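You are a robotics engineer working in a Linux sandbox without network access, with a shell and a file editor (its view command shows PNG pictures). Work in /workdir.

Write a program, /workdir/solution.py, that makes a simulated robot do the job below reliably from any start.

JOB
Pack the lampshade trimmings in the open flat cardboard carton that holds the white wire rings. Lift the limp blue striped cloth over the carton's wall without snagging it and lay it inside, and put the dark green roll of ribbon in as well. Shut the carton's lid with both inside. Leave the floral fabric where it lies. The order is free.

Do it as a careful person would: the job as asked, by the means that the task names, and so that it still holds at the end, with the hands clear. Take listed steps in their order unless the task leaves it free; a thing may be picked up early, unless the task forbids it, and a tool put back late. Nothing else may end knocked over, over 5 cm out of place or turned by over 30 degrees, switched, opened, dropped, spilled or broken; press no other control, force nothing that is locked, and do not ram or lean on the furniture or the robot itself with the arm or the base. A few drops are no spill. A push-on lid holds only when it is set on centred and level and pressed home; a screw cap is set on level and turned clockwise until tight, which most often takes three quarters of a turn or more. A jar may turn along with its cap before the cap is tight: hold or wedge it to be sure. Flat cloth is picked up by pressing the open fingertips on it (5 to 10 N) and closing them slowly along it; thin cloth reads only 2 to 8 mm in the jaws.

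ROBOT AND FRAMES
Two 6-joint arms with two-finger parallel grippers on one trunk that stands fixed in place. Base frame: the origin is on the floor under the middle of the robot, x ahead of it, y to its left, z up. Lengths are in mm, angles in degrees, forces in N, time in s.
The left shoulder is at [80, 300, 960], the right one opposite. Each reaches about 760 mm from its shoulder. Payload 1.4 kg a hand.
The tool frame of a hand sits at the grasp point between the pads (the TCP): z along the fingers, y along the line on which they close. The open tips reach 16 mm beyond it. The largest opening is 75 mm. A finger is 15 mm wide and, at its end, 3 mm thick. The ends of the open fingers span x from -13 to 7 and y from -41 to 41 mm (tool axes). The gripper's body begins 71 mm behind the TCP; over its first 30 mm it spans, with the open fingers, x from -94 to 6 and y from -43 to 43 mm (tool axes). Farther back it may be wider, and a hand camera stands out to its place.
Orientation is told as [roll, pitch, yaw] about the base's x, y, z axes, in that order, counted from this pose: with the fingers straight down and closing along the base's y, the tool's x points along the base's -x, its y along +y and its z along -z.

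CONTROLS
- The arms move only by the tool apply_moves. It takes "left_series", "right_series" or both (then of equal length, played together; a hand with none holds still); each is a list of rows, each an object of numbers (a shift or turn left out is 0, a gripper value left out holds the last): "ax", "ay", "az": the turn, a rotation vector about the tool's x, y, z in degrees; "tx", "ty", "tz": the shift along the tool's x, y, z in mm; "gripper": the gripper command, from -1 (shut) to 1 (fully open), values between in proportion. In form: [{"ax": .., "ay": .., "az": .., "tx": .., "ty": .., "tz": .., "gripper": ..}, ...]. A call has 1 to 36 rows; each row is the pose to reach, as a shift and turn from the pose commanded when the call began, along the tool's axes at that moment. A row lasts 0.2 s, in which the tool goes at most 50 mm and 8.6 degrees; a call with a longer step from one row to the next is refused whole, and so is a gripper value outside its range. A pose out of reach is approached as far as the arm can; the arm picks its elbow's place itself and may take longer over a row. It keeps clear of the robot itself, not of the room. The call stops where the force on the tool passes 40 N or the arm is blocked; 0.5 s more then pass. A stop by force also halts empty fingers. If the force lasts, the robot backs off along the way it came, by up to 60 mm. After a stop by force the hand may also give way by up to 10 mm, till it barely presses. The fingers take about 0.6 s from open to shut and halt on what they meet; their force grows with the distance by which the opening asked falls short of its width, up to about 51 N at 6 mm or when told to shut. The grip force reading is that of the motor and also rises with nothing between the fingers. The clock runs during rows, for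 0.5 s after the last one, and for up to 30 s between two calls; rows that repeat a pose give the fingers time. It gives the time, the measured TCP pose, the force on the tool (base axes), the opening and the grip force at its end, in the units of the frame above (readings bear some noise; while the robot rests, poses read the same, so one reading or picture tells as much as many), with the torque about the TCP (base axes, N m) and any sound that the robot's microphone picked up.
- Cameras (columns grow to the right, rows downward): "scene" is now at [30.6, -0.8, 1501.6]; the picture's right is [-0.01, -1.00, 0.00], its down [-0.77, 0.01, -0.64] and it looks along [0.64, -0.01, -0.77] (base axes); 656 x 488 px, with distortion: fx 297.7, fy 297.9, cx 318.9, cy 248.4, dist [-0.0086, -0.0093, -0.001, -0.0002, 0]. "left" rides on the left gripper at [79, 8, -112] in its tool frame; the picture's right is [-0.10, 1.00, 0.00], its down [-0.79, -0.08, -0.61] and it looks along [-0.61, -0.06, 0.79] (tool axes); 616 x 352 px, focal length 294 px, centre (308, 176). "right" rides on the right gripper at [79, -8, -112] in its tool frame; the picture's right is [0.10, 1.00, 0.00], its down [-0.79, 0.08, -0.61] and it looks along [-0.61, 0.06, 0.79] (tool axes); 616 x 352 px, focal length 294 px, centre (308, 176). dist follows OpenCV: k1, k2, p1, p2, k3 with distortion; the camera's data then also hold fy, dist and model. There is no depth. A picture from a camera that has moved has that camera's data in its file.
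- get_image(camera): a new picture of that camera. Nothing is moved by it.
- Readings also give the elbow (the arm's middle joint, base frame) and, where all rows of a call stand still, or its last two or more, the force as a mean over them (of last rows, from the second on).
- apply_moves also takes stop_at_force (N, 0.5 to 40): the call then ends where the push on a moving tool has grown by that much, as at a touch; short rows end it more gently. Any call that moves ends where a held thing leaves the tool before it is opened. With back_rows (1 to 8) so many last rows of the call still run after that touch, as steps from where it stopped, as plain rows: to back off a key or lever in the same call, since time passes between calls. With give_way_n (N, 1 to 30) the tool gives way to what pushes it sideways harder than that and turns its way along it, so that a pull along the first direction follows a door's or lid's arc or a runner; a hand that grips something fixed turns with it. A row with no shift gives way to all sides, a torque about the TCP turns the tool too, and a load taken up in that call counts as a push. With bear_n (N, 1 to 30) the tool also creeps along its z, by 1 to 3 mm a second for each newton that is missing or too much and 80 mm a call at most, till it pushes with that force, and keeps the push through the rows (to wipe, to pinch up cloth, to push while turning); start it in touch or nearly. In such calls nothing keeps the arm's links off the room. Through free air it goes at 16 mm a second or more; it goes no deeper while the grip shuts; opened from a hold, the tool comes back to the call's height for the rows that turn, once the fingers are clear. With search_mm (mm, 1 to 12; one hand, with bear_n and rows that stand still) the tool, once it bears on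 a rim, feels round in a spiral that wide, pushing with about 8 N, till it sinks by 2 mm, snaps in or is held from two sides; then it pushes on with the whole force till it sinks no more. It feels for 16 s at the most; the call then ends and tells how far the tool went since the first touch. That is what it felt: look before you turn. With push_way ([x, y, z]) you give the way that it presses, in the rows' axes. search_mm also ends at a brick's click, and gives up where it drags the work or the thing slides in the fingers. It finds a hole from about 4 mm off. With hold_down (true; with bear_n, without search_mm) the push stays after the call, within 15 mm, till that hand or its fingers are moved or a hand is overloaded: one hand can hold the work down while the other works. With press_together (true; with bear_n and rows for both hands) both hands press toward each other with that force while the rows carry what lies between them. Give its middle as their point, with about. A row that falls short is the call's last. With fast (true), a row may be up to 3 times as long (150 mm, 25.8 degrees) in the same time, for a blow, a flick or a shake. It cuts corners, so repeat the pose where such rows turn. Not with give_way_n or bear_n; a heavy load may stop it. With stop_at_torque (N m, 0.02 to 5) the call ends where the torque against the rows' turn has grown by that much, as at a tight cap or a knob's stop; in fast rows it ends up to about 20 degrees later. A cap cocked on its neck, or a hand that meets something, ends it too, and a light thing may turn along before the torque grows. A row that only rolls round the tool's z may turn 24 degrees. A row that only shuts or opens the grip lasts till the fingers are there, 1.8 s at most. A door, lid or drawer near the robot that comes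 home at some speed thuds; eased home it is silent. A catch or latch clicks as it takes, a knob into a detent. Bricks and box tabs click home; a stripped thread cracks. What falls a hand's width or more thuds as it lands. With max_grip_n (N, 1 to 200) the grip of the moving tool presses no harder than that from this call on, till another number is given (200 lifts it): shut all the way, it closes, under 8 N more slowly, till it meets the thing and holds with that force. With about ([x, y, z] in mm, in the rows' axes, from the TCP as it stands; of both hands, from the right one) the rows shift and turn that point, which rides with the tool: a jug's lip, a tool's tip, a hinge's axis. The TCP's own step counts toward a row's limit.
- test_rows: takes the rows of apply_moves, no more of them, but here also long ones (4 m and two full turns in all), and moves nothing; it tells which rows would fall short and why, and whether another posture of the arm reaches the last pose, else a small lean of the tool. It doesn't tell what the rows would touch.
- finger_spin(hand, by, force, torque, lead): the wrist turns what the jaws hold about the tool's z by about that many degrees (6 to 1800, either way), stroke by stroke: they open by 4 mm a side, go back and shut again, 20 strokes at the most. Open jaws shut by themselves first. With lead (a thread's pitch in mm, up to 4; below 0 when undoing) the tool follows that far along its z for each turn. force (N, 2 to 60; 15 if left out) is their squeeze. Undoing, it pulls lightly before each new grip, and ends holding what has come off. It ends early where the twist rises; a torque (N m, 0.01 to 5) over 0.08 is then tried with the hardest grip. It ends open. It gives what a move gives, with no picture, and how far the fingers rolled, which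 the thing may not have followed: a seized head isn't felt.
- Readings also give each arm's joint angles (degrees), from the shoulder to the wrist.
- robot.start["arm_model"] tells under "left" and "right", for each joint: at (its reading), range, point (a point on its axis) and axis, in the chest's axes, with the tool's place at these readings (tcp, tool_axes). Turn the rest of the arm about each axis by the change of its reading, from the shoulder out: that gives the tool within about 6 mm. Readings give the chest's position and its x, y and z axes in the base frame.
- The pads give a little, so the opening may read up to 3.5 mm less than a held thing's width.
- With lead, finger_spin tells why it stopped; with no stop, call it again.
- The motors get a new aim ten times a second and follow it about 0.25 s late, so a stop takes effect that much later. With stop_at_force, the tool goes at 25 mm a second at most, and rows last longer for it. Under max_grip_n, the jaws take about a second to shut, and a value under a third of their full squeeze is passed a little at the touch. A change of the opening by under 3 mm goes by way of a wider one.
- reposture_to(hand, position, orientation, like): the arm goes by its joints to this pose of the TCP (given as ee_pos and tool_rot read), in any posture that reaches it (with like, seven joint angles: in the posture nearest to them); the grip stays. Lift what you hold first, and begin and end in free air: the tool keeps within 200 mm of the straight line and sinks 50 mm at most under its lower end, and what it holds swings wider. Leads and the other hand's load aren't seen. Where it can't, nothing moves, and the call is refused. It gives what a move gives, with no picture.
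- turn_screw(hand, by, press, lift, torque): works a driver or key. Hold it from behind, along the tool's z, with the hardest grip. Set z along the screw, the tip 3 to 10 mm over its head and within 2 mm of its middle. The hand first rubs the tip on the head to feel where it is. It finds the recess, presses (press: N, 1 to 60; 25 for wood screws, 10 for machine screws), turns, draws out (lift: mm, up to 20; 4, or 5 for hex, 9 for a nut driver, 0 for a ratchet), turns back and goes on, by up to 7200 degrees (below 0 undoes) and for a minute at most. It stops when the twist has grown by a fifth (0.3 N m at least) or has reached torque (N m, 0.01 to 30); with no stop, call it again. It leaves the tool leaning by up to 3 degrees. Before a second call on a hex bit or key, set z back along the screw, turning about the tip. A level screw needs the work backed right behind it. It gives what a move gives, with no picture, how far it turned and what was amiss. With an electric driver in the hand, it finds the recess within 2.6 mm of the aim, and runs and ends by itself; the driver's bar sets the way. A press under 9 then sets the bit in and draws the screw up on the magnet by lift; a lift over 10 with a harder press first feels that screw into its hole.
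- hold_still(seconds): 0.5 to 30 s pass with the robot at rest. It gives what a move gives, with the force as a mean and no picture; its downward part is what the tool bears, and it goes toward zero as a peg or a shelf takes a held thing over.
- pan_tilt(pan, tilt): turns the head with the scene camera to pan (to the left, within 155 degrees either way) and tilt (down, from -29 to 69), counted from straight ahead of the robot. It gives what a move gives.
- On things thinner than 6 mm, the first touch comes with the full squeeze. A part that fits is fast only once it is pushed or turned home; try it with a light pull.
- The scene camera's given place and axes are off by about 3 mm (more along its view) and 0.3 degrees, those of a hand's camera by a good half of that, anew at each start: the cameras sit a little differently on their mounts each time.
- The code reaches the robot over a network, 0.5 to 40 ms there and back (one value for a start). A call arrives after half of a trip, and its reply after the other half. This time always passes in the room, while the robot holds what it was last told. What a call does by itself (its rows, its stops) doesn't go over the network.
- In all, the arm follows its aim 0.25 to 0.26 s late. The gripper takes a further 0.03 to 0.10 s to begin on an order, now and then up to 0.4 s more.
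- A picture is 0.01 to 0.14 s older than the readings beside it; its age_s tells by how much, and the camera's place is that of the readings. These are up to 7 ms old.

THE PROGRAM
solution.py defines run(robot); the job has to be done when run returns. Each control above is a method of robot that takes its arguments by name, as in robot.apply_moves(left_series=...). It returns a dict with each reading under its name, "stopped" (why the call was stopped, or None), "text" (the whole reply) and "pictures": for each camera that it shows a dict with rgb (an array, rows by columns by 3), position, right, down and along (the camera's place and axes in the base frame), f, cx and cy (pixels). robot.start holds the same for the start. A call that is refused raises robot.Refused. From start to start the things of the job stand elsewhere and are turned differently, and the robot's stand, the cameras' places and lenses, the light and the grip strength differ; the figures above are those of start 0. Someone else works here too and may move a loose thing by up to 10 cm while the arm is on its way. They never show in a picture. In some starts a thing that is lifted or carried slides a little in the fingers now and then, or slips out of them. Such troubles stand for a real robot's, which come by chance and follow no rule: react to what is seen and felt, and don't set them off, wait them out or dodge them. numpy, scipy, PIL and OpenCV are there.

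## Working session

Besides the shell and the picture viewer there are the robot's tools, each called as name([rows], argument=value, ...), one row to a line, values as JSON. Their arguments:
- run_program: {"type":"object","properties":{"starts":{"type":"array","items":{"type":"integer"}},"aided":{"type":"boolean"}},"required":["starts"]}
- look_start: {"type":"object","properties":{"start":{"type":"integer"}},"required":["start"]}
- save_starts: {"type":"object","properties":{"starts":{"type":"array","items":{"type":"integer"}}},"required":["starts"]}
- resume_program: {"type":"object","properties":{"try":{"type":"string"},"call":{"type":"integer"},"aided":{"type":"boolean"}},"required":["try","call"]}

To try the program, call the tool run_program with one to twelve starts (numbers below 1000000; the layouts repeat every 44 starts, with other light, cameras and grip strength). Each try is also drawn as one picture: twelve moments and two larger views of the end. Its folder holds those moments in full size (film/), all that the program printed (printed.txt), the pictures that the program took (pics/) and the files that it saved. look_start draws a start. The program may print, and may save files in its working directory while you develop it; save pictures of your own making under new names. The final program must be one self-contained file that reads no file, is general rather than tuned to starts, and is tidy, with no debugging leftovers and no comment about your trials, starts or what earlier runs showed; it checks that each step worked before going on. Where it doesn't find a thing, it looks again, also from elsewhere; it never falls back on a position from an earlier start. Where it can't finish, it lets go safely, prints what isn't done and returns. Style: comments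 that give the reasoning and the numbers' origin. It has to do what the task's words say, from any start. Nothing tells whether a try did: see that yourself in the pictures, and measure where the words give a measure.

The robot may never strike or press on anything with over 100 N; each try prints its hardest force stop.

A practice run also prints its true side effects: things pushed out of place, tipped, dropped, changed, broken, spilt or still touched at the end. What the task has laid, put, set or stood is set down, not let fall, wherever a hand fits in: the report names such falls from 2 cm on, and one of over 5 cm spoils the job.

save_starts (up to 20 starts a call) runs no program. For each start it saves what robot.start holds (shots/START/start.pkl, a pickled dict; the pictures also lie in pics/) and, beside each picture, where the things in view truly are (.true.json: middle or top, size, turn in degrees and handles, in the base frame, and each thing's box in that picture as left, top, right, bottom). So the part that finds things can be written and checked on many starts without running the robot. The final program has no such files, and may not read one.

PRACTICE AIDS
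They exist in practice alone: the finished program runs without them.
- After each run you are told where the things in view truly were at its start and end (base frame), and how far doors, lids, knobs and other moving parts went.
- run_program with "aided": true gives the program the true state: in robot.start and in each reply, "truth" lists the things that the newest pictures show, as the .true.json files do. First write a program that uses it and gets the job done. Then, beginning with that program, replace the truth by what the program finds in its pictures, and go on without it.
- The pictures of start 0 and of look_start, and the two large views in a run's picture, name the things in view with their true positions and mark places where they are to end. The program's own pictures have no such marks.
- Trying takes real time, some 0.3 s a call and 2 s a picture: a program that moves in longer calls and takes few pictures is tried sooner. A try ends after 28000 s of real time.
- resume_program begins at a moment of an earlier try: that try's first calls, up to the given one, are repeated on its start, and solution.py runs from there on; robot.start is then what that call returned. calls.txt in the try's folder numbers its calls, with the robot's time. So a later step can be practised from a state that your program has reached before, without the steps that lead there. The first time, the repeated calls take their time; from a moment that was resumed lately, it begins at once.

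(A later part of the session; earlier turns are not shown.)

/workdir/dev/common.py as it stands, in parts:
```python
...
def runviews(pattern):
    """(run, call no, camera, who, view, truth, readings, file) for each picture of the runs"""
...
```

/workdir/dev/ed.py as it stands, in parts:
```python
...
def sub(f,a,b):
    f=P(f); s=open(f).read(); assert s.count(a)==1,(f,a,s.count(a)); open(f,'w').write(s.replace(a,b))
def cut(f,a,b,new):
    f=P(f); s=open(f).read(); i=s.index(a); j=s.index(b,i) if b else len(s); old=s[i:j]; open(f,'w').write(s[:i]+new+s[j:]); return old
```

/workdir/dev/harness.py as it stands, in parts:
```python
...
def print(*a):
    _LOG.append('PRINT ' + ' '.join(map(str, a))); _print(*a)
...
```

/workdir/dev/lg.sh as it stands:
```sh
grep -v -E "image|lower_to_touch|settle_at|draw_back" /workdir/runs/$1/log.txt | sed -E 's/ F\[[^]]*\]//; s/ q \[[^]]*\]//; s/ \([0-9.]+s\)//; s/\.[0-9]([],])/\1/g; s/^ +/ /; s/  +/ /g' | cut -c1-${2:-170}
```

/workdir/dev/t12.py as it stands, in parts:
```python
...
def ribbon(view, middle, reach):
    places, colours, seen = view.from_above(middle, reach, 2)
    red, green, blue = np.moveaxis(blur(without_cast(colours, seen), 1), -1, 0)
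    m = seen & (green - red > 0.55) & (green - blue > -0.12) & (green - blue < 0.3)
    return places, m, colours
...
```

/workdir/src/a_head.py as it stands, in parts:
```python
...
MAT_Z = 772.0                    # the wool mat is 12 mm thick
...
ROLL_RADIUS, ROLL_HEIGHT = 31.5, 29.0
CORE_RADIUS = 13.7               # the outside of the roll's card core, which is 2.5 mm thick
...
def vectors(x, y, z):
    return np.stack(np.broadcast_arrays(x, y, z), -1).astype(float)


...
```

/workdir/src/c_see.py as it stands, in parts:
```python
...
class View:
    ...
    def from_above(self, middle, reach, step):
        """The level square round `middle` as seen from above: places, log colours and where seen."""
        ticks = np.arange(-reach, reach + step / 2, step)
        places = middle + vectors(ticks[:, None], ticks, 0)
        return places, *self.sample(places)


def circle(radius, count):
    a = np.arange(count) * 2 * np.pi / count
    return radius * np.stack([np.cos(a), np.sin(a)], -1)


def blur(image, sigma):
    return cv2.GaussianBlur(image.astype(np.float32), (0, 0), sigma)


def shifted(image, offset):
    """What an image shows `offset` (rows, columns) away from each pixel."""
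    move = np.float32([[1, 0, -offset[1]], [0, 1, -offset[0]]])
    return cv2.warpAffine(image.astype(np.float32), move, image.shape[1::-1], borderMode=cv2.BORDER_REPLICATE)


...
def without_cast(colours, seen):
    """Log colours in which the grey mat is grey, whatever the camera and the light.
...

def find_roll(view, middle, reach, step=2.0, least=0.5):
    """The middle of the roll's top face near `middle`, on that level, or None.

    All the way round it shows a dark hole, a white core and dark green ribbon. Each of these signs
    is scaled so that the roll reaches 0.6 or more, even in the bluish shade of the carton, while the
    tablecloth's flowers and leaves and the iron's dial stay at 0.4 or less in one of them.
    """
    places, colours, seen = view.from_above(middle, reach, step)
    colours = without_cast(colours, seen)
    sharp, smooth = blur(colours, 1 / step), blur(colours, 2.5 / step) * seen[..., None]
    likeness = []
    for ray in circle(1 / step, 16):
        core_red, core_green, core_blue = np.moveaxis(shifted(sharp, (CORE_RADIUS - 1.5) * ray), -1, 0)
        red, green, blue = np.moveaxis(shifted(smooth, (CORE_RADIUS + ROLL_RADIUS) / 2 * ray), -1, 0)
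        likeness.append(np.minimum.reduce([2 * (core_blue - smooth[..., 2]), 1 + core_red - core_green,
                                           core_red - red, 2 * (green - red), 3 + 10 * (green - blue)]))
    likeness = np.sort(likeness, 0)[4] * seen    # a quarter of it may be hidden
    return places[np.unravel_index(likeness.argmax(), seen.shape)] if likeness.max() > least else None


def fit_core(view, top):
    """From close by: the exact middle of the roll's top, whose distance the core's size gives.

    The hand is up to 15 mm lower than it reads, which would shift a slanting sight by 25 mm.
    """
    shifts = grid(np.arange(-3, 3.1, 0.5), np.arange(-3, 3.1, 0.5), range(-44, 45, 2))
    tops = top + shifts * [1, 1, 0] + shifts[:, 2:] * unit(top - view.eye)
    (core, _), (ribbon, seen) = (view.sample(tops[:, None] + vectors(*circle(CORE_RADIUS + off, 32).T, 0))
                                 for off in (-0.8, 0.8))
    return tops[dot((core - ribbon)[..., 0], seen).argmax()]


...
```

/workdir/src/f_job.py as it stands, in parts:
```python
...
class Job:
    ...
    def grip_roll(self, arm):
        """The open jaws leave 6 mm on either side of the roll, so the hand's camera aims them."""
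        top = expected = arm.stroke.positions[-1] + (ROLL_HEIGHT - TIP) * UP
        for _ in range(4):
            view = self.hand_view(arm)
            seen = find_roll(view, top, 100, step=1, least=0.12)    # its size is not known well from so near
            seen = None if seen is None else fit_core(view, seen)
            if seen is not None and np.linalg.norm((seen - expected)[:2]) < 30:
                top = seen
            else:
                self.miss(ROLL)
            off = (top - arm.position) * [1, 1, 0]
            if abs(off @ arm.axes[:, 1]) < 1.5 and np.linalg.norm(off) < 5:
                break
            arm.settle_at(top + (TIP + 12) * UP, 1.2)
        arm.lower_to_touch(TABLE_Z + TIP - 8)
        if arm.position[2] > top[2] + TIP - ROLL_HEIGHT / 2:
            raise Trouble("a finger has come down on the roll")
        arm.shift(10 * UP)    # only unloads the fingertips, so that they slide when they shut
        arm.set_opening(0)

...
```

View /workdir/runs/019_start87/film.png

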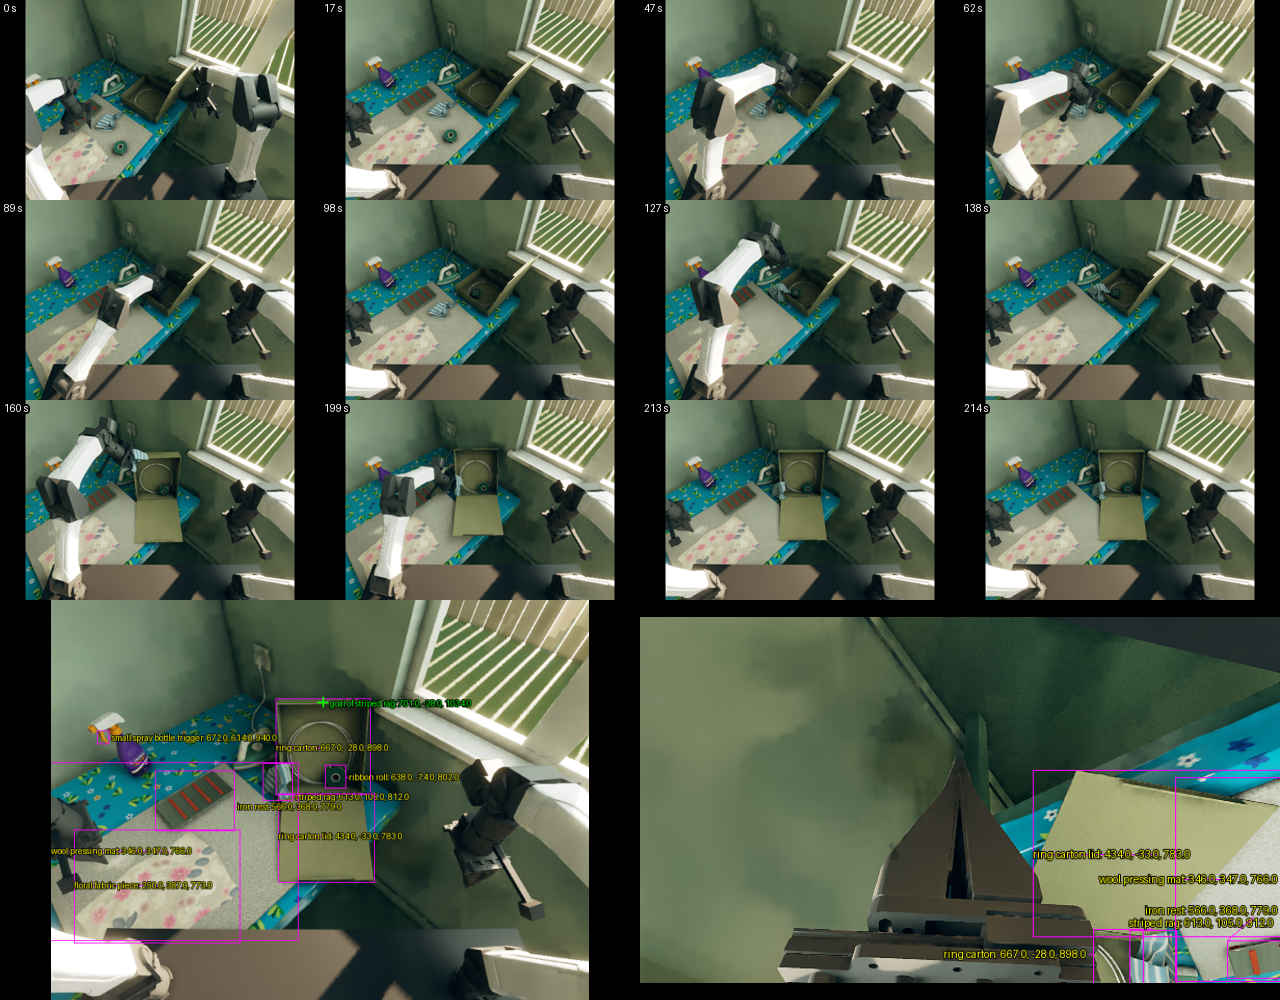

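```bash
cd /workdir && sh dev/lg.sh 019_start87 190 | grep -v -E "plan_pick|plan_put|plan_look" | sed -n 30,130p
```

```text
 find_roll: [502, 96, 801]
39 t=62.3 travel<_t l [423, 144, 913] w 75.1 g 0.1 
40 t=64.0 pick_up<pack l [500, 97, 845] w 75.1 g 0.0 
 find_roll: [501, 79, 801]
 fit_core: [492, 88, 812]
 find_roll: [492, 86, 812]
 fit_core: [491, 87, 813]
59 t=76.9 shift<grip_roll l [495, 86, 796] w 74.8 g 0.1 
60 t=78.3 set_opening<grip_roll l [495, 87, 796] w 64.6 g 57.0 
 TRUE roll [498, 95, 787] 180 ; rag [483, 204, 788] 821.0 773.0; carton [629, -52, 798] 0 ; lid 105.1
61 t=80.3 withdraw<pick_up l [498, 97, 894] w 64.6 g 57.3 
 TRUE roll [500, 102, 884] 177 ; rag [483, 204, 788] 821.0 773.0; carton [629, -52, 798] 0 ; lid 105.1
 fit_carton: carton 632 -49 yaw 137.2 lid 106.0
63 t=83.8 travel<_t l [600, -5, 907] w 64.6 g 57.1 
 TRUE roll [605, 2, 892] 161 ; rag [483, 204, 788] 821.0 773.0; carton [629, -52, 798] 0 ; lid 105.1
 fit_carton: carton 634 -49 yaw 137.2 lid 106.0
65 t=87.5 set_down<pack l [603, -7, 799] w 64.6 g 56.3 
 TRUE roll [606, 1, 785] 165 ; rag [483, 204, 788] 821.0 773.0; carton [629, -52, 798] 0 ; lid 105.1
 TRUE roll [607, 1, 786] 165 ; rag [483, 204, 788] 821.0 773.0; carton [629, -52, 798] 0 ; lid 105.1
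 TRUE roll [608, 0, 785] 165 ; rag [483, 204, 788] 821.0 773.0; carton [629, -52, 798] 0 ; lid 105.1
68 t=89.8 shift<set_down l [605, -9, 799] w 64.6 g 57.6 
69 t=90.5 set_opening<release l [605, -8, 799] w 75.1 g 0.0 
 TRUE roll [612, 1, 777] 180 ; rag [483, 204, 788] 821.0 773.0; carton [629, -52, 798] 0 ; lid 105.1
70 t=92.4 withdraw<travel l [601, -6, 896] w 75.1 g 0.1 
71 t=96.4 travel<_t l [261, 431, 969] w 0.0 g 44.0 
 fit_carton: carton 633 -49 yaw 137.2 lid 106.0
 find_roll: [608, 2, 801]
 fit_carton: carton 632 -49 yaw 137.2 lid 106.0
 find_cloth: (1881, 3) mean [486. 217. 792.]
 judge_cloth: [486, 218, 792], False
76 t=103.8 travel<_t l [449, 224, 914] w 75.1 g 0.0 
77 t=105.3 pick_up<pack l [483, 218, 846] w 75.1 g 0.0 
 find_cloth: (1919, 3) mean [481. 206. 792.]
79 t=107.0 grip_cloth<pick_up l [488, 217, 794] w 75.1 g 0.0 
 TRUE roll [612, 1, 777] 180 ; rag [483, 204, 786] 818.0 773.0; carton [629, -52, 798] 0 ; lid 105.1
 TRUE roll [612, 1, 777] 180 ; rag [484, 204, 785] 817.0 773.0; carton [629, -52, 798] 0 ; lid 105.1
83 t=116.4 set_opening<grip_cloth l [489, 207, 790] w 6.5 g 12.3 
 TRUE roll [612, 1, 777] 180 ; rag [486, 203, 788] 831.0 773.0; carton [629, -52, 798] 0 ; lid 105.1
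84 t=119.7 withdraw<pick_up l [487, 217, 1041] w 3.7 g 56.8 
 TRUE roll [612, 1, 777] 180 ; rag [487, 215, 1024] 1076.0 945.0; carton [629, -52, 798] 0 ; lid 105.1
 find_cloth: (1726, 3) mean [535. 236. 961.]
 find_hang: 84.17
 fit_carton: carton 636 -49 yaw 137.2 lid 106.5
87 t=125.6 _t<enter l [601, 109, 1035] w 3.4 g 57.0 
 TRUE roll [612, 1, 777] 180 ; rag [601, 116, 1008] 1058.0 931.0; carton [629, -52, 798] 0 ; lid 105.1
INJECT drop at depth 2
88 t=127.1 set_opening<_t l [601, 108, 1035] w 75.1 g 0.0 
 TRUE roll [612, 1, 777] 180 ; rag [609, 117, 806] 853.0 761.0; carton [629, -52, 798] 0 ; lid 105.2
89 t=128.2 set_opening<_t l [602, 108, 1035] w 0.0 g 43.8 
PRINT Trying again: injected slip
90 t=129.2 set_opening<release l [603, 108, 1036] w 50.3 g 0.0 
91 t=132.7 travel<_t l [262, 432, 970] w 0.0 g 39.3 
 fit_carton: carton 634 -46 yaw 137.2 lid 107.0
 find_cloth: (3123, 3) mean [626. 118. 792.]
 judge_cloth: [634, 94, 792], False
PRINT Trying again: no hand can bring the striped cloth to the carton
 fit_carton: carton 632 -49 yaw 137.2 lid 106.0
 find_cloth: (2917, 3) mean [624. 121. 792.]
 judge_cloth: [634, 92, 792], False
PRINT Trying again: no hand can bring the striped cloth to the carton
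 fit_carton: carton 633 -50 yaw 136.8 lid 106.0
 find_cloth: (2928, 3) mean [623. 120. 792.]
 judge_cloth: [600, 142, 792], False
98 t=145.7 travel<_t l [521, 232, 913] w 75.1 g 0.0 
99 t=147.6 pick_up<pack l [600, 142, 848] w 75.1 g 0.1 
 find_cloth: (1060, 3) mean [614. 133. 792.]
101 t=149.4 grip_cloth<pick_up l [602, 141, 798] w 75.1 g 0.1 
 TRUE roll [612, 1, 777] 180 ; rag [607, 118, 807] 864.0 761.0; carton [629, -52, 798] 0 ; lid 105.2
 TRUE roll [613, 1, 777] 180 ; rag [608, 117, 807] 863.0 761.0; carton [629, -53, 798] 0 ; lid 105.2
 TRUE roll [613, 0, 777] 180 ; rag [609, 116, 807] 863.0 761.0; carton [630, -54, 798] 0 ; lid 105.4
 TRUE roll [614, -1, 777] 180 ; rag [610, 116, 807] 863.0 761.0; carton [631, -55, 798] 0 ; lid 105.5
 TRUE roll [614, -1, 777] 180 ; rag [610, 115, 807] 863.0 761.0; carton [631, -55, 798] 0 ; lid 105.5
107 t=156.7 set_opening<grip_cloth l [612, 143, 785] w 4.4 g 57.4 
 TRUE roll [620, -1, 777] 180 ; rag [625, 126, 808] 864.0 761.0; carton [636, -56, 798] 0 ; lid 106.4
108 t=160.0 withdraw<pick_up l [596, 142, 1030] w 4.4 g 57.4 
 TRUE roll [622, -46, 801] 107 ; rag [606, 119, 1044] 1099.0 977.0; carton [635, 0, 900] 75 ; lid 106.5
 TRUE roll [621, -47, 801] 106 ; rag [607, 119, 1044] 1099.0 977.0; carton [635, 0, 900] 75 ; lid 106.5
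 find_cloth: (1662, 3) mean [767. 101. 951.]
 find_hang: -9.15
 TRUE roll [620, -47, 801] 105 ; rag [607, 120, 1044] 1099.0 976.0; carton [635, 0, 900] 75 ; lid 106.5
 fit_carton: None
111 t=165.9 travel<_t l [652, -46, 1052] w 4.1 g 56.7 
 TRUE roll [627, -47, 802] 113 ; rag [633, -67, 1005] 1050.0 925.0; carton [656, -1, 899] 67 ; lid 116.6
 TRUE roll [627, -47, 802] 113 ; rag [633, -66, 1005] 1050.0 925.0; carton [656, -1, 899] 67 ; lid 116.6
 fit_carton: None
113 t=171.1 set_down<pack l [670, -59, 861] w 4.1 g 57.3 
 TRUE roll [639, -47, 803] 129 ; rag [638, -72, 837] 876.0 797.0; carton [685, 0, 892] 54 ; lid 116.7
PRINT Trying again: the left hand has not got there
114 t=173.8 withdraw<travel l [657, -48, 967] w 4.1 g 56.4 
 TRUE roll [631, -47, 802] 120 ; rag [632, -66, 922] 970.0 848.0; carton [658, 0, 899] 65 ; lid 118.2
PRINT Trying again: the left hand has not got there
115 t=175.5 withdraw<travel l [652, -46, 1048] w 4.1 g 56.5 
 TRUE roll [631, -47, 802] 120 ; rag [632, -68, 999] 1044.0 919.0; carton [658, 0, 899] 65 ; lid 118.2
116 t=179.7 travel<_t l [600, 140, 1051] w 4.1 g 57.1 
 TRUE roll [631, -47, 802] 120 ; rag [604, 113, 1066] 1125.0 993.0; carton [658, 0, 899] 65 ; lid 118.2
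117 t=183.4 set_down<recover l [614, 151, 832] w 4.1 g 57.0 
 TRUE roll [639, -46, 803] 132 ; rag [624, 134, 856] 917.0 801.0; carton [685, 1, 892] 54 ; lid 118.1
PRINT Trying again: the striped cloth has met something on its way down
118 t=186.6 withdraw<travel l [600, 142, 1050] w 4.1 g 57.1 
 TRUE roll [639, -47, 803] 131 ; rag [612, 124, 1061] 1122.0 990.0; carton [684, 0, 892] 54 ; lid 118.9
119 t=187.3 travel<_t l [600, 141, 1052] w 4.1 g 56.9 
```

```bash
cd /workdir && grep -v -E "image|draw_back" runs/019_start58/log.txt | sed -E 's/ \([0-9.]+s\)//; s/^ +/ /; s/  +/ /g; s/; rag.*; carton/; carton/' | cut -c1-170 | awk '/INJECT/{f=1} f' | head -95
```

```text
INJECT drop at depth 6
34 t=47.7 set_opening<_t l [463.5, -5.7, 911.2] F[-2.1, 2.4, -0.5] w 75.0 g 0.1 
 TRUE roll [440, 35, 786] 180 ; carton [569, -85, 798] 0 ; lid 105.1
35 t=49.0 set_opening<_t l [463.8, -6.6, 912.2] F[-4.0, 2.1, -0.4] w 0.0 g 36.0 
PRINT Trying again: injected slip
36 t=50.2 set_opening<release l [463.9, -6.7, 912.3] F[-4.3, 2.1, -0.8] w 74.4 g 0.1 
37 t=53.5 travel<_t l [262.9, 430.6, 970.6] F[3.3, 2.0, 2.3] w 0.0 g 38.7 
 fit_carton: carton 568 -82 yaw 126.4 lid 105.5
 find_roll: [442.0, 38.0, 801.0]
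 plan_pick: left cost 6.7 end [442. 38. 788.] lean 34 q [ 32. 36. 107. 5. 78. -18.]
 plan_pick: left cost 2.5 end [442. 38. 788.] lean 36 q [ 32. 35. 110. 1. 77. -18.]
 plan_pick: right cost 10.3 end [442. 38. 788.] lean 16 q [ 51. 60. 63. 54. 106. -99.]
 plan_pick: right cost 16.1 end [442. 38. 788.] lean 39 q [ 49. 55. 70. 43. 127. 71.]
 plan_put: left cost 4.6 end [520. -53. 779.] lean 28 q [ 38. 66. 51. 36. 87. -16.]
 plan_put: left cost 4.2 end [517. -53. 779.] lean 29 q [ 37. 64. 56. 32. 84. -13.]
 plan_put: right cost 23514.1 end [442. -70. 780.] lean 45 q [ 47. 59. 75. 43. 135. -11.]
 plan_put: right cost 23494.3 end [459. -57. 780.] lean 52 q [ 48. 53. 90. 17. 139. -12.]
40 t=62.5 travel<_t l [373.6, 132.8, 917.6] F[-2.0, 1.5, 1.1] w 75.0 g 0.1 
41 t=64.5 pick_up<pack l [439.7, 40.6, 844.9] F[-6.4, 4.7, 0.8] w 75.0 g 0.0 
 find_roll: None
PRINT Trying again: the ribbon roll is no longer where it was
43 t=66.7 withdraw<travel l [376.6, 129.3, 912.0] F[4.8, -2.6, 0.6] w 75.0 g 0.1 
44 t=69.8 travel<_t l [260.7, 428.5, 965.6] F[-0.9, -1.7, -3.9] w 0.0 g 37.1 
 fit_carton: carton 568 -81 yaw 126.4 lid 105.5
 find_roll: [442.0, 38.0, 801.0]
 plan_pick: left cost 7.0 end [442. 38. 788.] lean 35 q [ 32. 36. 108. 4. 78. -18.]
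 plan_pick: left cost 2.6 end [442. 38. 788.] lean 37 q [ 31. 35. 110. -0. 77. -18.]
 plan_pick: right cost 10.6 end [442. 38. 788.] lean 17 q [ 52. 60. 63. 54. 106. -98.]
 plan_pick: right cost 16.9 end [442. 38. 788.] lean 39 q [ 49. 56. 69. 44. 127. 71.]
 plan_put: left cost 3.2 end [515. -51. 779.] lean 27 q [ 37. 66. 50. 38. 83. -15.]
 plan_put: left cost 3.7 end [514. -52. 780.] lean 27 q [ 36. 66. 50. 38. 81. -15.]
 plan_put: right cost 23559.1 end [483. -38. 779.] lean 55 q [ 47. 55. 88. 8. 140. -14.]
 plan_put: right cost 23507.6 end [462. -54. 779.] lean 58 q [ 48. 50. 99. -1. 141. -12.]
47 t=79.3 travel<_t l [372.7, 135.1, 916.1] F[-1.1, 0.4, 1.7] w 75.0 g 0.0 
48 t=81.2 pick_up<pack l [439.9, 40.4, 845.6] F[-5.4, 3.9, 0.9] w 75.0 g 0.0 
 find_roll: None
50 t=82.1 shift<lower_to_touch l [441.5, 38.7, 842.0] F[-1.3, 1.7, 1.4] w 75.0 g 0.1 
51 t=82.8 shift<lower_to_touch l [444.6, 36.9, 840.3] F[-0.5, 1.0, 1.6] w 75.0 g 0.1 
52 t=83.6 shift<lower_to_touch l [443.9, 37.1, 834.3] F[-3.8, 3.9, 1.1] w 75.0 g 0.1 
53 t=84.3 shift<lower_to_touch l [444.5, 36.5, 830.0] F[0.9, 0.6, 1.9] w 75.0 g 0.0 
54 t=85.1 shift<lower_to_touch l [443.9, 37.1, 824.7] F[2.8, -0.4, 1.1] w 75.0 g 0.0 
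55 t=85.8 shift<lower_to_touch l [444.7, 36.6, 822.7] F[-0.3, 0.6, 3.4] w 75.0 g 0.1 
56 t=86.6 shift<lower_to_touch l [444.2, 36.2, 822.0] F[-0.2, 1.7, 5.7] w 75.0 g 0.2 
 TRUE roll [440, 34, 787] 179 ; carton [569, -85, 798] 0 ; lid 105.1
PRINT Trying again: a finger has come down on the roll
57 t=88.9 withdraw<travel l [374.7, 131.9, 912.3] F[3.1, -2.5, -0.8] w 75.0 g 0.0 
 TRUE roll [440, 34, 786] 180 ; carton [569, -85, 798] 0 ; lid 105.1
58 t=92.0 travel<_t l [259.9, 429.1, 966.2] F[0.7, 0.1, -2.9] w 0.0 g 38.7 
 fit_carton: carton 568 -82 yaw 126.4 lid 105.5
 find_roll: [442.0, 36.0, 801.0]
 plan_pick: left cost 7.2 end [442. 36. 788.] lean 35 q [ 32. 36. 108. 3. 78. -18.]
 plan_pick: left cost 2.7 end [442. 36. 788.] lean 37 q [ 32. 35. 111. -1. 77. -18.]
 plan_pick: right cost 10.7 end [442. 36. 788.] lean 16 q [ 51. 60. 63. 55. 106. -98.]
 plan_pick: right cost 17.6 end [442. 36. 788.] lean 39 q [ 49. 55. 70. 43. 128. 72.]
 plan_put: left cost 3.4 end [516. -53. 780.] lean 28 q [ 37. 65. 53. 35. 83. -15.]
 plan_put: left cost 5.2 end [567. -17. 780.] lean 31 q [ 32. 67. 49. 33. 86. -19.]
 plan_put: right cost 23514.1 end [442. -70. 780.] lean 45 q [ 47. 59. 75. 43. 135. -11.]
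 plan_put: right cost 23494.1 end [465. -52. 780.] lean 52 q [ 47. 54. 88. 17. 139. -13.]
61 t=101.0 travel<_t l [373.6, 132.8, 917.4] F[2.7, 0.0, 1.9] w 75.0 g 0.2 
62 t=102.9 pick_up<pack l [440.1, 38.1, 845.6] F[-3.4, 2.7, 0.8] w 75.0 g 0.1 
 find_roll: None
64 t=103.7 shift<lower_to_touch l [441.7, 36.7, 842.4] F[-1.4, 2.0, 2.1] w 75.0 g 0.1 
65 t=104.5 shift<lower_to_touch l [444.1, 35.3, 839.6] F[0.6, 1.1, 1.9] w 75.0 g 0.2 
66 t=105.2 shift<lower_to_touch l [443.6, 35.4, 834.5] F[0.4, 0.0, 1.4] w 75.0 g 0.1 
67 t=106.0 shift<lower_to_touch l [444.1, 34.7, 829.9] F[2.3, -1.0, 1.1] w 75.0 g 0.1 
68 t=106.7 shift<lower_to_touch l [443.9, 35.3, 824.7] F[-3.4, 2.8, 3.5] w 75.0 g 0.2 
69 t=107.5 shift<lower_to_touch l [444.2, 34.9, 823.0] F[-0.5, 1.5, 4.1] w 75.0 g 0.0 
70 t=108.2 shift<lower_to_touch l [444.1, 34.7, 822.2] F[-1.1, 2.3, 5.4] w 75.0 g 0.1 
PRINT Trying again: a finger has come down on the roll
71 t=110.6 withdraw<travel l [373.4, 129.9, 912.6] F[5.9, -3.6, -0.2] w 75.0 g 0.1 
72 t=113.7 travel<_t l [260.0, 428.6, 966.4] F[1.1, 0.3, -3.4] w 0.0 g 39.3 
 fit_carton: carton 568 -82 yaw 126.4 lid 105.5
 find_roll: [442.0, 36.0, 801.0]
 plan_pick: left cost 7.2 end [442. 36. 788.] lean 35 q [ 32. 36. 108. 3. 78. -18.]
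 plan_pick: left cost 2.7 end [442. 36. 788.] lean 37 q [ 32. 35. 111. -1. 77. -18.]
 plan_pick: right cost 10.7 end [442. 36. 788.] lean 16 q [ 51. 60. 63. 55. 106. -98.]
 plan_pick: right cost 17.6 end [442. 36. 788.] lean 39 q [ 49. 55. 70. 43. 128. 72.]
 plan_put: left cost 3.4 end [516. -53. 780.] lean 28 q [ 37. 65. 53. 35. 83. -15.]
 plan_put: left cost 5.2 end [567. -17. 780.] lean 31 q [ 32. 67. 49. 33. 86. -19.]
 plan_put: right cost 23514.1 end [442. -70. 780.] lean 45 q [ 47. 59. 75. 43. 135. -11.]
 plan_put: right cost 23494.1 end [465. -52. 780.] lean 52 q [ 47. 54. 88. 17. 139. -13.]
75 t=122.3 travel<_t l [374.8, 134.0, 917.1] F[-0.2, -0.2, -1.0] w 75.0 g 0.2 
76 t=124.3 pick_up<pack l [439.7, 38.1, 844.8] F[-3.9, 2.9, -0.5] w 75.0 g 0.1 
 find_roll: None
78 t=125.1 shift<lower_to_touch l [441.4, 36.4, 842.0] F[-2.5, 2.4, 1.2] w 75.0 g 0.0 
79 t=125.9 shift<lower_to_touch l [442.5, 35.7, 837.8] F[0.5, 0.8, 3.5] w 75.0 g 0.0 
80 t=126.6 shift<lower_to_touch l [444.4, 34.7, 835.3] F[-0.6, 0.0, 2.2] w 75.0 g 0.0 
81 t=127.3 shift<lower_to_touch l [443.7, 35.2, 829.8] F[0.2, 0.5, 2.1] w 75.0 g 0.1 
82 t=128.1 shift<lower_to_touch l [444.4, 34.6, 824.9] F[-2.7, 3.0, 1.6] w 75.0 g 0.1 
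83 t=128.8 shift<lower_to_touch l [444.8, 34.6, 823.0] F[-0.7, 0.5, 4.7] w 75.0 g 0.0 
84 t=129.6 shift<lower_to_touch l [444.9, 34.1, 822.4] F[-0.6, 2.2, 7.4] w 75.0 g 0.1 
PRINT Trying again: a finger has come down on the roll
85 t=131.9 withdraw<travel l [374.4, 129.1, 912.8] F[3.5, -2.5, 0.0] w 75.0 g 0.1 
 TRUE roll [440, 33, 786] 180 ; carton [569, -85, 798] 0 ; lid 105.1
86 t=135.1 travel<_t l [261.0, 427.6, 967.4] F[3.2, 0.6, -1.1] w 0.0 g 38.3 
```

View /workdir/runs/019_start58/film.png

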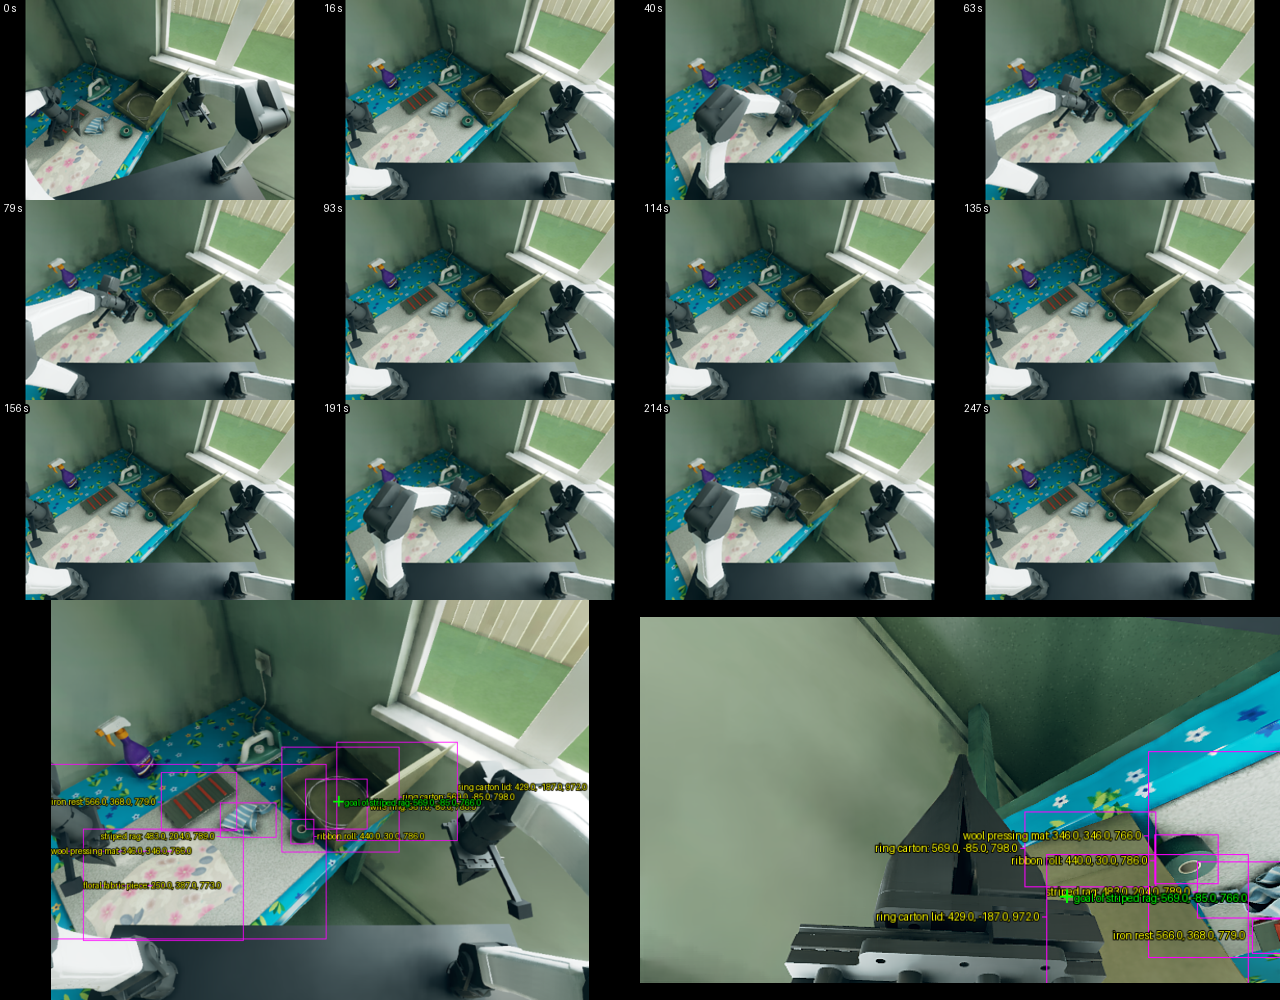

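```bash
cd /workdir && ls runs/019_start58/pics | grep -v json | head -30; cat dev/common.py dev/tile.py dev/ed.py; ls dev
```

```text
000_left.png
000_right.png
000_scene.png
007_scene.png
008_scene.png
009_scene.png
013_left.png
017_left.png
037_scene.png
045_scene.png
046_scene.png
050_left.png
054_scene.png
055_scene.png
059_left.png
071_scene.png
072_scene.png
076_left.png
088_scene.png
089_scene.png
093_left.png
104_scene.png
105_scene.png
109_left.png
120_scene.png
121_scene.png
125_left.png
136_scene.png
137_scene.png
140_left.png
import glob,pickle,json,sys,time
for f in sorted(glob.glob('/workdir/src/*.py')): exec(compile(open(f).read().replace('    evidence, length, carton = max(','    globals().update(FITS=fits); evidence, length, carton = max('),f,'exec'))
def load(s):
    d=pickle.load(open(f'/workdir/shots/{s}/start.pkl','rb'))
    T={}
    for c in ('left','right','scene'):
        try: T.update({x['name']:x for x in json.load(open(f'/workdir/shots/{s}/pics/000_{c}.true.json'))['things']})
        except FileNotFoundError: pass
    return d,T
def getq(d,h): return np.delete(np.array(d[h+'_joint angles'],float),2)
class Fake:
    Refused=Exception
    def __init__(s,readings,pics): s.start={'pictures':{'scene':{'position':[30,0,1500]}},**readings}; s.pics=pics
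    def get_image(s,camera): return {'pictures':s.pics}
def sview(d,cam='scene',pic=None):
    j=Job(Fake(d,{cam:pic} if pic else d['pictures']))
    return j.head_view() if cam=='scene' else j.hand_view(j.arms[cam])
def loadpic(f):
    p=json.load(open(f.replace('.png','.json')))
    p['rgb']=cv2.imread(f)[:,:,::-1].copy()
    return p
def runviews(pattern):
    """(run, call no, camera, who, view, truth, readings, file) for each picture of the runs"""
    for r in sorted(glob.glob('/workdir/runs/'+pattern)):
        try: V=pickle.load(open(r+'/views.pkl','rb'))
        except FileNotFoundError: continue
        F=[f for f in sorted(glob.glob(r+'/pics/*.png')) if '/000_' not in f]
        F=F[len(F)-len(V):]
        T={}
        for (n,cam,who,rd,tr),f in zip(V,F):
            T={**T,**{x['name']:x for x in tr or []}}
            yield r.split('/')[-1].replace('_start','/'),n,cam,who.split('<')[-1],(lambda rd=rd,cam=cam,f=f: sview(rd,cam,loadpic(f))),T,rd,f
import sys,cv2,numpy as np
n=int(sys.argv[1]); fs=sys.argv[2:]
ims=[cv2.imread(f) for f in fs]
h=max(i.shape[0] for i in ims); w=max(i.shape[1] for i in ims)
out=np.zeros((h*((len(ims)+n-1)//n),w*n,3),np.uint8)
for k,(i,f) in enumerate(zip(ims,fs)):
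    cv2.putText(i,f.split('/')[-1],(5,15),0,.5,(0,0,255))
    out[k//n*h:k//n*h+i.shape[0],k%n*w:k%n*w+i.shape[1]]=i
cv2.imwrite('/workdir/dev/z.jpg',out)
def P(f): return f if f.startswith('/') else '/workdir/src/'+{'a':'a_head','b':'b_arm','c':'c_see','d':'d_plan','e':'e_move','f':'f_job'}[f]+'.py'
def sub(f,a,b):
    f=P(f); s=open(f).read(); assert s.count(a)==1,(f,a,s.count(a)); open(f,'w').write(s.replace(a,b))
def cut(f,a,b,new):
    f=P(f); s=open(f).read(); i=s.index(a); j=s.index(b,i) if b else len(s); old=s[i:j]; open(f,'w').write(s[:i]+new+s[j:]); return old
a.pk
b.pk
base.py
build.sh
clothset.pkl
common.py
drop.py
e1.py
e2.py
e3.py
e4.py
ed.py
harness.py
kin.py
lg.sh
lidexp.py
m1.txt
m2.txt
mkset.py
newcloth.py
rollset.pkl
room.py
sheet.py
sheet0.jpg
sheet12.jpg
sheet24.jpg
sheet36.jpg
sum.py
t.py
t1.py
t10.py
t11.py
t12.py
t13.py
t2.py
t3.py
t4.py
t5.py
t6.py
t7.py
t8.py
t9.py
tcarry.py
tcarton.py
tile.py
tlid.py
tmoved.py
tplan.py
trefit.py
troute.py
tthings.py
z.jpg
zoom.py
```

```bash
cd /workdir && P=runs/019_start58/pics; python3 dev/tile.py 2 $P/013_left.png $P/017_left.png $P/050_left.png $P/109_left.png
```

```text
(no output)
```

View /workdir/dev/z.jpg

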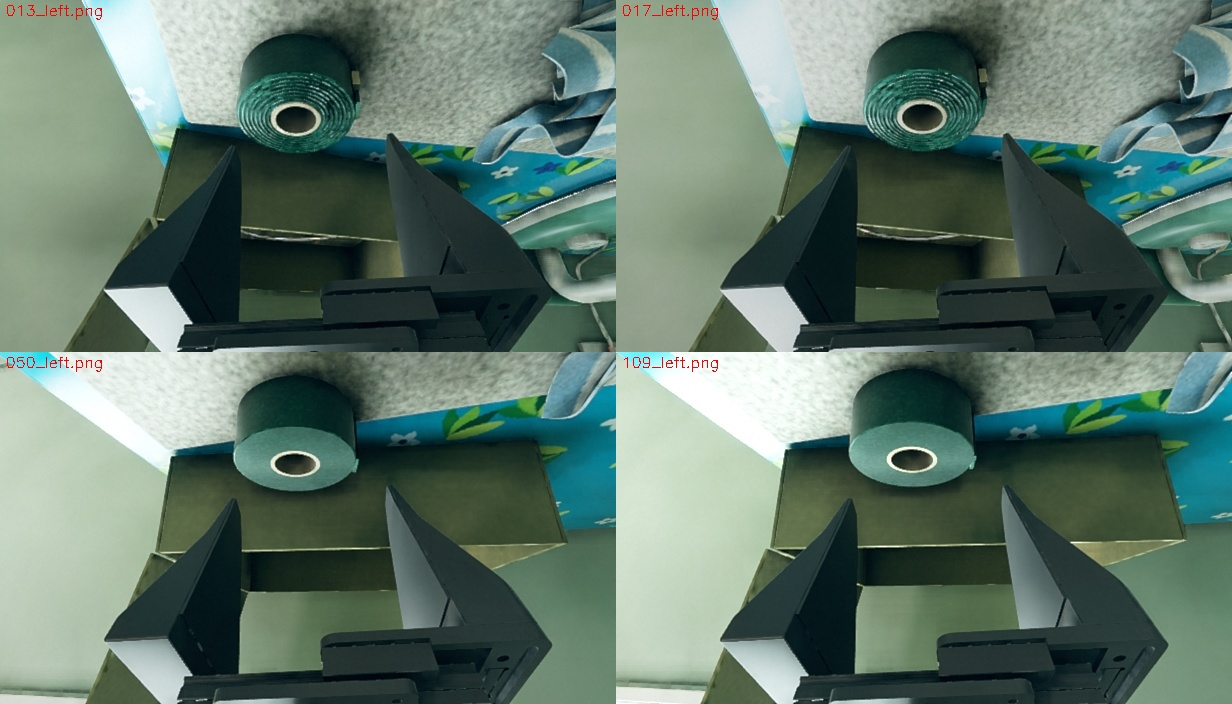

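```bash
cd /workdir/dev && cat > t14.py <<'EOF'
from common import *
def like(view, middle, reach, step, spread):
    places, colours, seen = view.from_above(middle, reach, step)
    colours = without_cast(colours, seen)
    sharp, smooth = blur(colours, 1 / step), blur(colours, 2.5 / step) * seen[..., None]
    likeness = []
    for ray in circle(1 / step, 16):
        core = np.max([shifted(sharp, (CORE_RADIUS - 1.5 + o) * ray) for o in spread], 0)
        core_red, core_green, core_blue = np.moveaxis(core, -1, 0)
        red, green, blue = np.moveaxis(shifted(smooth, (CORE_RADIUS + ROLL_RADIUS) / 2 * ray), -1, 0)
        likeness.append(np.array([2 * (core_blue - smooth[..., 2]), 1 + core_red - core_green,
                                           core_red - red, 2 * (green - red), 3 + 10 * (green - blue)]))
    terms=np.array(likeness)
    L = np.sort(terms.min(1), 0)[4] * seen
    i=np.unravel_index(L.argmax(), seen.shape)
    far=np.linalg.norm(places-places[i],axis=-1)>25
    return places[i], L.max(), L[far].max(), np.sort(terms[:,:,i[0],i[1]],0)[4]
rows=[]
for run,n,cam,who,mk,T,rd,f in runviews('01*'):
    if who!='grip_roll': continue
    v=mk(); pos=np.array(rd[cam+'_ee_pos']); top=vectors(*pos[:2],MAT_Z+ROLL_HEIGHT)
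    tr=np.array(T['ribbon roll']['centre']) if 'ribbon roll' in T else np.zeros(3)
    out=[like(v,top,60,1,s) for s in ((0,),(-1.5,0,1.5,3))]
    rows.append((run,n,round(np.linalg.norm((tr-pos)[:2])),[(round(np.linalg.norm((o[0]-tr)[:2])),round(float(o[1]),2),round(float(o[2]),2)) for o in out],out[1][3].round(2).tolist()))
print(len(rows))
rows.sort(key=lambda r:r[3][1][1])
for r in rows[:32]: print(r[:4],np.round(r[4],2))
print('false max',sorted([r[3][1][2] for r in rows])[-10:], sorted([r[3][0][2] for r in rows])[-10:])
print('old low',sorted([r[3][0][1] for r in rows if r[2]<25])[:25])
EOF
timeout 550 python3 t14.py
```

```text
185
('018/59', 11, 68, [(145, -0.0, -0.0), (145, -0.0, 0.0)]) [5.21 1.01 2.5  0.   3.  ]
('018/87', 71, 119, [(140, 0.0, -0.0), (102, 0.0, 0.0)]) [0.04 0.99 0.02 0.01 3.06]
('018/87', 239, 113, [(124, -0.0, -0.0), (124, -0.0, -0.0)]) [5.14 1.   2.49 0.   3.  ]
('018/87', 84, 117, [(99, 0.0, -0.0), (111, 0.01, 0.0)]) [0.06 0.97 0.03 0.02 2.19]
('018/87', 166, 114, [(125, -0.0, -0.0), (45, 0.02, 0.01)]) [0.03 0.61 0.06 0.27 2.11]
('018/87', 185, 115, [(46, 0.01, -0.0), (46, 0.02, 0.01)]) [0.11 0.62 0.02 0.26 2.24]
('018/87', 148, 115, [(46, 0.02, -0.0), (46, 0.03, 0.01)]) [0.12 0.61 0.03 0.24 2.26]
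('018/87', 141, 115, [(46, 0.01, -0.0), (45, 0.04, 0.01)]) [0.07 0.61 0.06 0.29 2.18]
('014/47', 11, 43, [(3, 0.13, 0.01), (4, 0.23, 0.01)]) [1.86 0.94 1.17 0.3  3.78]
('015/55', 14, 65, [(115, -0.0, -0.0), (16, 0.28, -0.0)]) [2.07 0.68 0.72 1.02 3.31]
('018/87', 59, 23, [(15, 0.11, -0.0), (13, 0.3, 0.0)]) [1.03 0.91 0.94 0.68 2.72]
('019/63', 41, 6, [(23, 0.4, 0.02), (21, 0.52, 0.03)]) [2.51 1.   0.6  0.52 3.14]
('019/58', 77, 4, [(66, -0.0, 0.0), (29, 0.53, 0.04)]) [2.77 1.01 0.59 0.53 3.24]
('019/58', 105, 5, [(39, 0.01, -0.0), (28, 0.54, 0.0)]) [2.5  1.01 0.6  0.54 3.21]
('019/58', 91, 4, [(24, 0.04, -0.0), (25, 0.55, 0.07)]) [2.53 0.99 0.6  0.55 3.25]
('019/58', 119, 4, [(65, -0.0, 0.0), (29, 0.55, 0.05)]) [2.68 1.01 0.6  0.55 3.24]
('019/58', 149, 5, [(65, -0.0, -0.0), (30, 0.55, 0.08)]) [2.6  1.   0.6  0.55 3.26]
('019/58', 49, 5, [(26, 0.01, 0.0), (28, 0.56, 0.08)]) [2.62 1.01 0.67 0.56 3.19]
('019/58', 63, 4, [(65, 0.0, -0.0), (29, 0.56, 0.06)]) [2.45 0.99 0.58 0.56 3.26]
('019/58', 134, 3, [(27, 0.08, 0.0), (29, 0.56, 0.04)]) [2.58 1.   0.61 0.56 3.29]
('019/58', 42, 6, [(28, 0.01, 0.0), (29, 0.57, 0.06)]) [2.64 1.01 0.68 0.57 3.23]
('011/48', 11, 3, [(4, 0.5, -0.0), (4, 0.69, -0.0)]) [0.73 0.98 0.69 0.9  3.76]
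('013/75', 40, 3, [(24, 0.51, -0.0), (21, 0.69, 0.05)]) [2.88 1.02 0.72 0.71 3.39]
('019/63', 43, 12, [(21, 0.41, 0.0), (19, 0.69, 0.09)]) [2.34 0.99 0.76 0.69 3.26]
('011/48', 15, 6, [(3, 0.48, 0.0), (5, 0.71, 0.0)]) [0.71 0.96 0.81 0.96 3.53]
('011/48', 17, 4, [(3, 0.49, 0.0), (4, 0.72, 0.0)]) [0.73 0.98 0.87 0.99 3.55]
('013/75', 50, 5, [(23, 0.51, -0.0), (23, 0.72, -0.0)]) [2.85 1.02 0.77 0.72 3.34]
('013/84', 11, 2, [(4, 0.6, 0.0), (4, 0.73, 0.04)]) [2.73 0.99 0.76 0.75 3.52]
('013/84', 15, 4, [(5, 0.65, -0.0), (5, 0.73, 0.05)]) [2.65 0.99 0.76 0.76 3.59]
('013/75', 20, 3, [(23, 0.47, -0.0), (24, 0.74, 0.0)]) [2.9  1.01 0.76 0.74 3.34]
('013/75', 30, 4, [(23, 0.55, -0.0), (24, 0.74, 0.0)]) [2.84 1.02 0.74 0.74 3.38]
('013/84', 17, 4, [(4, 0.6, 0.0), (6, 0.75, 0.04)]) [2.62 0.99 0.76 0.79 3.61]
false max [0.09, 0.09, 0.09, 0.11, 0.11, 0.15, 0.15, 0.15, 0.17, 0.19] [0.01, 0.02, 0.02, 0.03, 0.04, 0.04, 0.05, 0.05, 0.08, 0.11]
old low [-0.0, -0.0, -0.0, 0.0, 0.01, 0.01, 0.01, 0.02, 0.04, 0.04, 0.08, 0.11, 0.14, 0.16, 0.18, 0.2, 0.21, 0.23, 0.23, 0.25, 0.26, 0.3, 0.31, 0.32, 0.33]
```

```bash
cd /workdir/dev && cat > e5.py <<'EOF'
from ed import *
cut('c','def find_roll(','def fit_core(','''def find_roll(view, middle, reach, close=False):
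    """The middle of the roll's top face near `middle`, on that level, or None.

    All the way round it shows a dark hole, a white core and dark green ribbon. Each of these signs
    is scaled so that the roll reaches 0.6 or more, even in the bluish shade of the carton, while the
    tablecloth's flowers and leaves and the iron's dial stay at 0.4 or less in one of them. From
    close by they stay under 0.2, but the hand's sag may make the thin core seem a fifth wider.
    """
    step, radii, least = (1, (-3, -1.5, 0, 1.5), 0.25) if close else (2, (-1.5,), 0.5)
    places, colours, seen = view.from_above(middle, reach, step)
    colours = without_cast(colours, seen)
    sharp, smooth = blur(colours, 1 / step), blur(colours, 2.5 / step) * seen[..., None]
    likeness = []
    for ray in circle(1 / step, 16):
        core = np.max([shifted(sharp, (CORE_RADIUS + more) * ray) for more in radii], 0)
        core_red, core_green, core_blue = np.moveaxis(core, -1, 0)
        red, green, blue = np.moveaxis(shifted(smooth, (CORE_RADIUS + ROLL_RADIUS) / 2 * ray), -1, 0)
        likeness.append(np.minimum.reduce([2 * (core_blue - smooth[..., 2]), 1 + core_red - core_green,
                                           core_red - red, 2 * (green - red), 3 + 10 * (green - blue)]))
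    likeness = np.sort(likeness, 0)[4] * seen    # a quarter of it may be hidden
    return places[np.unravel_index(likeness.argmax(), seen.shape)] if likeness.max() > least else None


''')
sub('f',"seen = find_roll(view, top, 100, step=1, least=0.12)    # its size is not known well from so near","seen = find_roll(view, top, 100, close=True)")
EOF
python3 e5.py; cat > t15.py <<'EOF'
from common import *
rows=[]
for run,n,cam,who,mk,T,rd,f in runviews('01*'):
    if who!='grip_roll': continue
    v=mk(); pos=np.array(rd[cam+'_ee_pos']); top=vectors(*pos[:2],MAT_Z+ROLL_HEIGHT)
    tr=np.array(T['ribbon roll']['centre']) if 'ribbon roll' in T else np.zeros(3)
    s=find_roll(v,top,100,close=True)
    c=None if s is None else fit_core(v,s)
    rows.append((run,n,round(np.linalg.norm((tr-pos)[:2])),-1 if c is None else round(np.linalg.norm((c-tr)[:2])),None if c is None else round(c[2]),None if c is None else round(np.linalg.norm(c-s))))
print([r for r in rows if r[3]<0]); rows.sort(key=lambda r:-r[3]); print(rows[:25]); print([r for r in rows if r[0]=='019/58'])
EOF
python3 t15.py
```

```text
[('018/59', 11, 68, -1, None, None), ('018/87', 59, 23, -1, None, None), ('018/87', 71, 119, -1, None, None), ('018/87', 84, 117, -1, None, None), ('018/87', 141, 115, -1, None, None), ('018/87', 148, 115, -1, None, None), ('018/87', 166, 114, -1, None, None), ('018/87', 185, 115, -1, None, None), ('018/87', 239, 113, -1, None, None)]
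[('018/63', 45, 7, 56, 783, 38), ('018/87', 47, 10, 51, 798, 10), ('017/73', 26, 33, 33, 812, 13), ('017/73', 15, 28, 30, 806, 8), ('017/73', 11, 4, 25, 809, 10), ('017/73', 22, 2, 25, 809, 10), ('017/73', 30, 25, 24, 796, 7), ('018/87', 40, 10, 24, 809, 21), ('015/55', 11, 50, 23, 810, 10), ('015/55', 14, 65, 18, 796, 8), ('017/69', 14, 17, 18, 810, 11), ('017/69', 29, 16, 18, 810, 12), ('013/49', 74, 6, 17, 825, 45), ('014/49', 29, 16, 17, 828, 41), ('017/69', 11, 9, 17, 809, 10), ('017/69', 26, 9, 17, 809, 10), ('013/49', 30, 6, 16, 824, 42), ('013/49', 52, 8, 16, 823, 40), ('013/49', 63, 7, 16, 824, 42), ('013/49', 96, 6, 16, 825, 44), ('014/49', 14, 16, 16, 827, 41), ('014/49', 26, 15, 16, 828, 42), ('016/55', 21, 14, 16, 805, 4), ('013/49', 18, 9, 15, 825, 42), ('013/49', 41, 6, 15, 824, 42)]
[('019/58', 15, 6, 7, 820, 31), ('019/58', 11, 4, 6, 819, 31), ('019/58', 42, 6, 6, 813, 26), ('019/58', 77, 4, 6, 813, 27), ('019/58', 119, 4, 6, 813, 26), ('019/58', 49, 5, 5, 813, 27), ('019/58', 63, 4, 5, 813, 27), ('019/58', 105, 5, 5, 813, 26), ('019/58', 134, 3, 5, 814, 28), ('019/58', 149, 5, 5, 814, 28), ('019/58', 91, 4, 4, 812, 24)]
```

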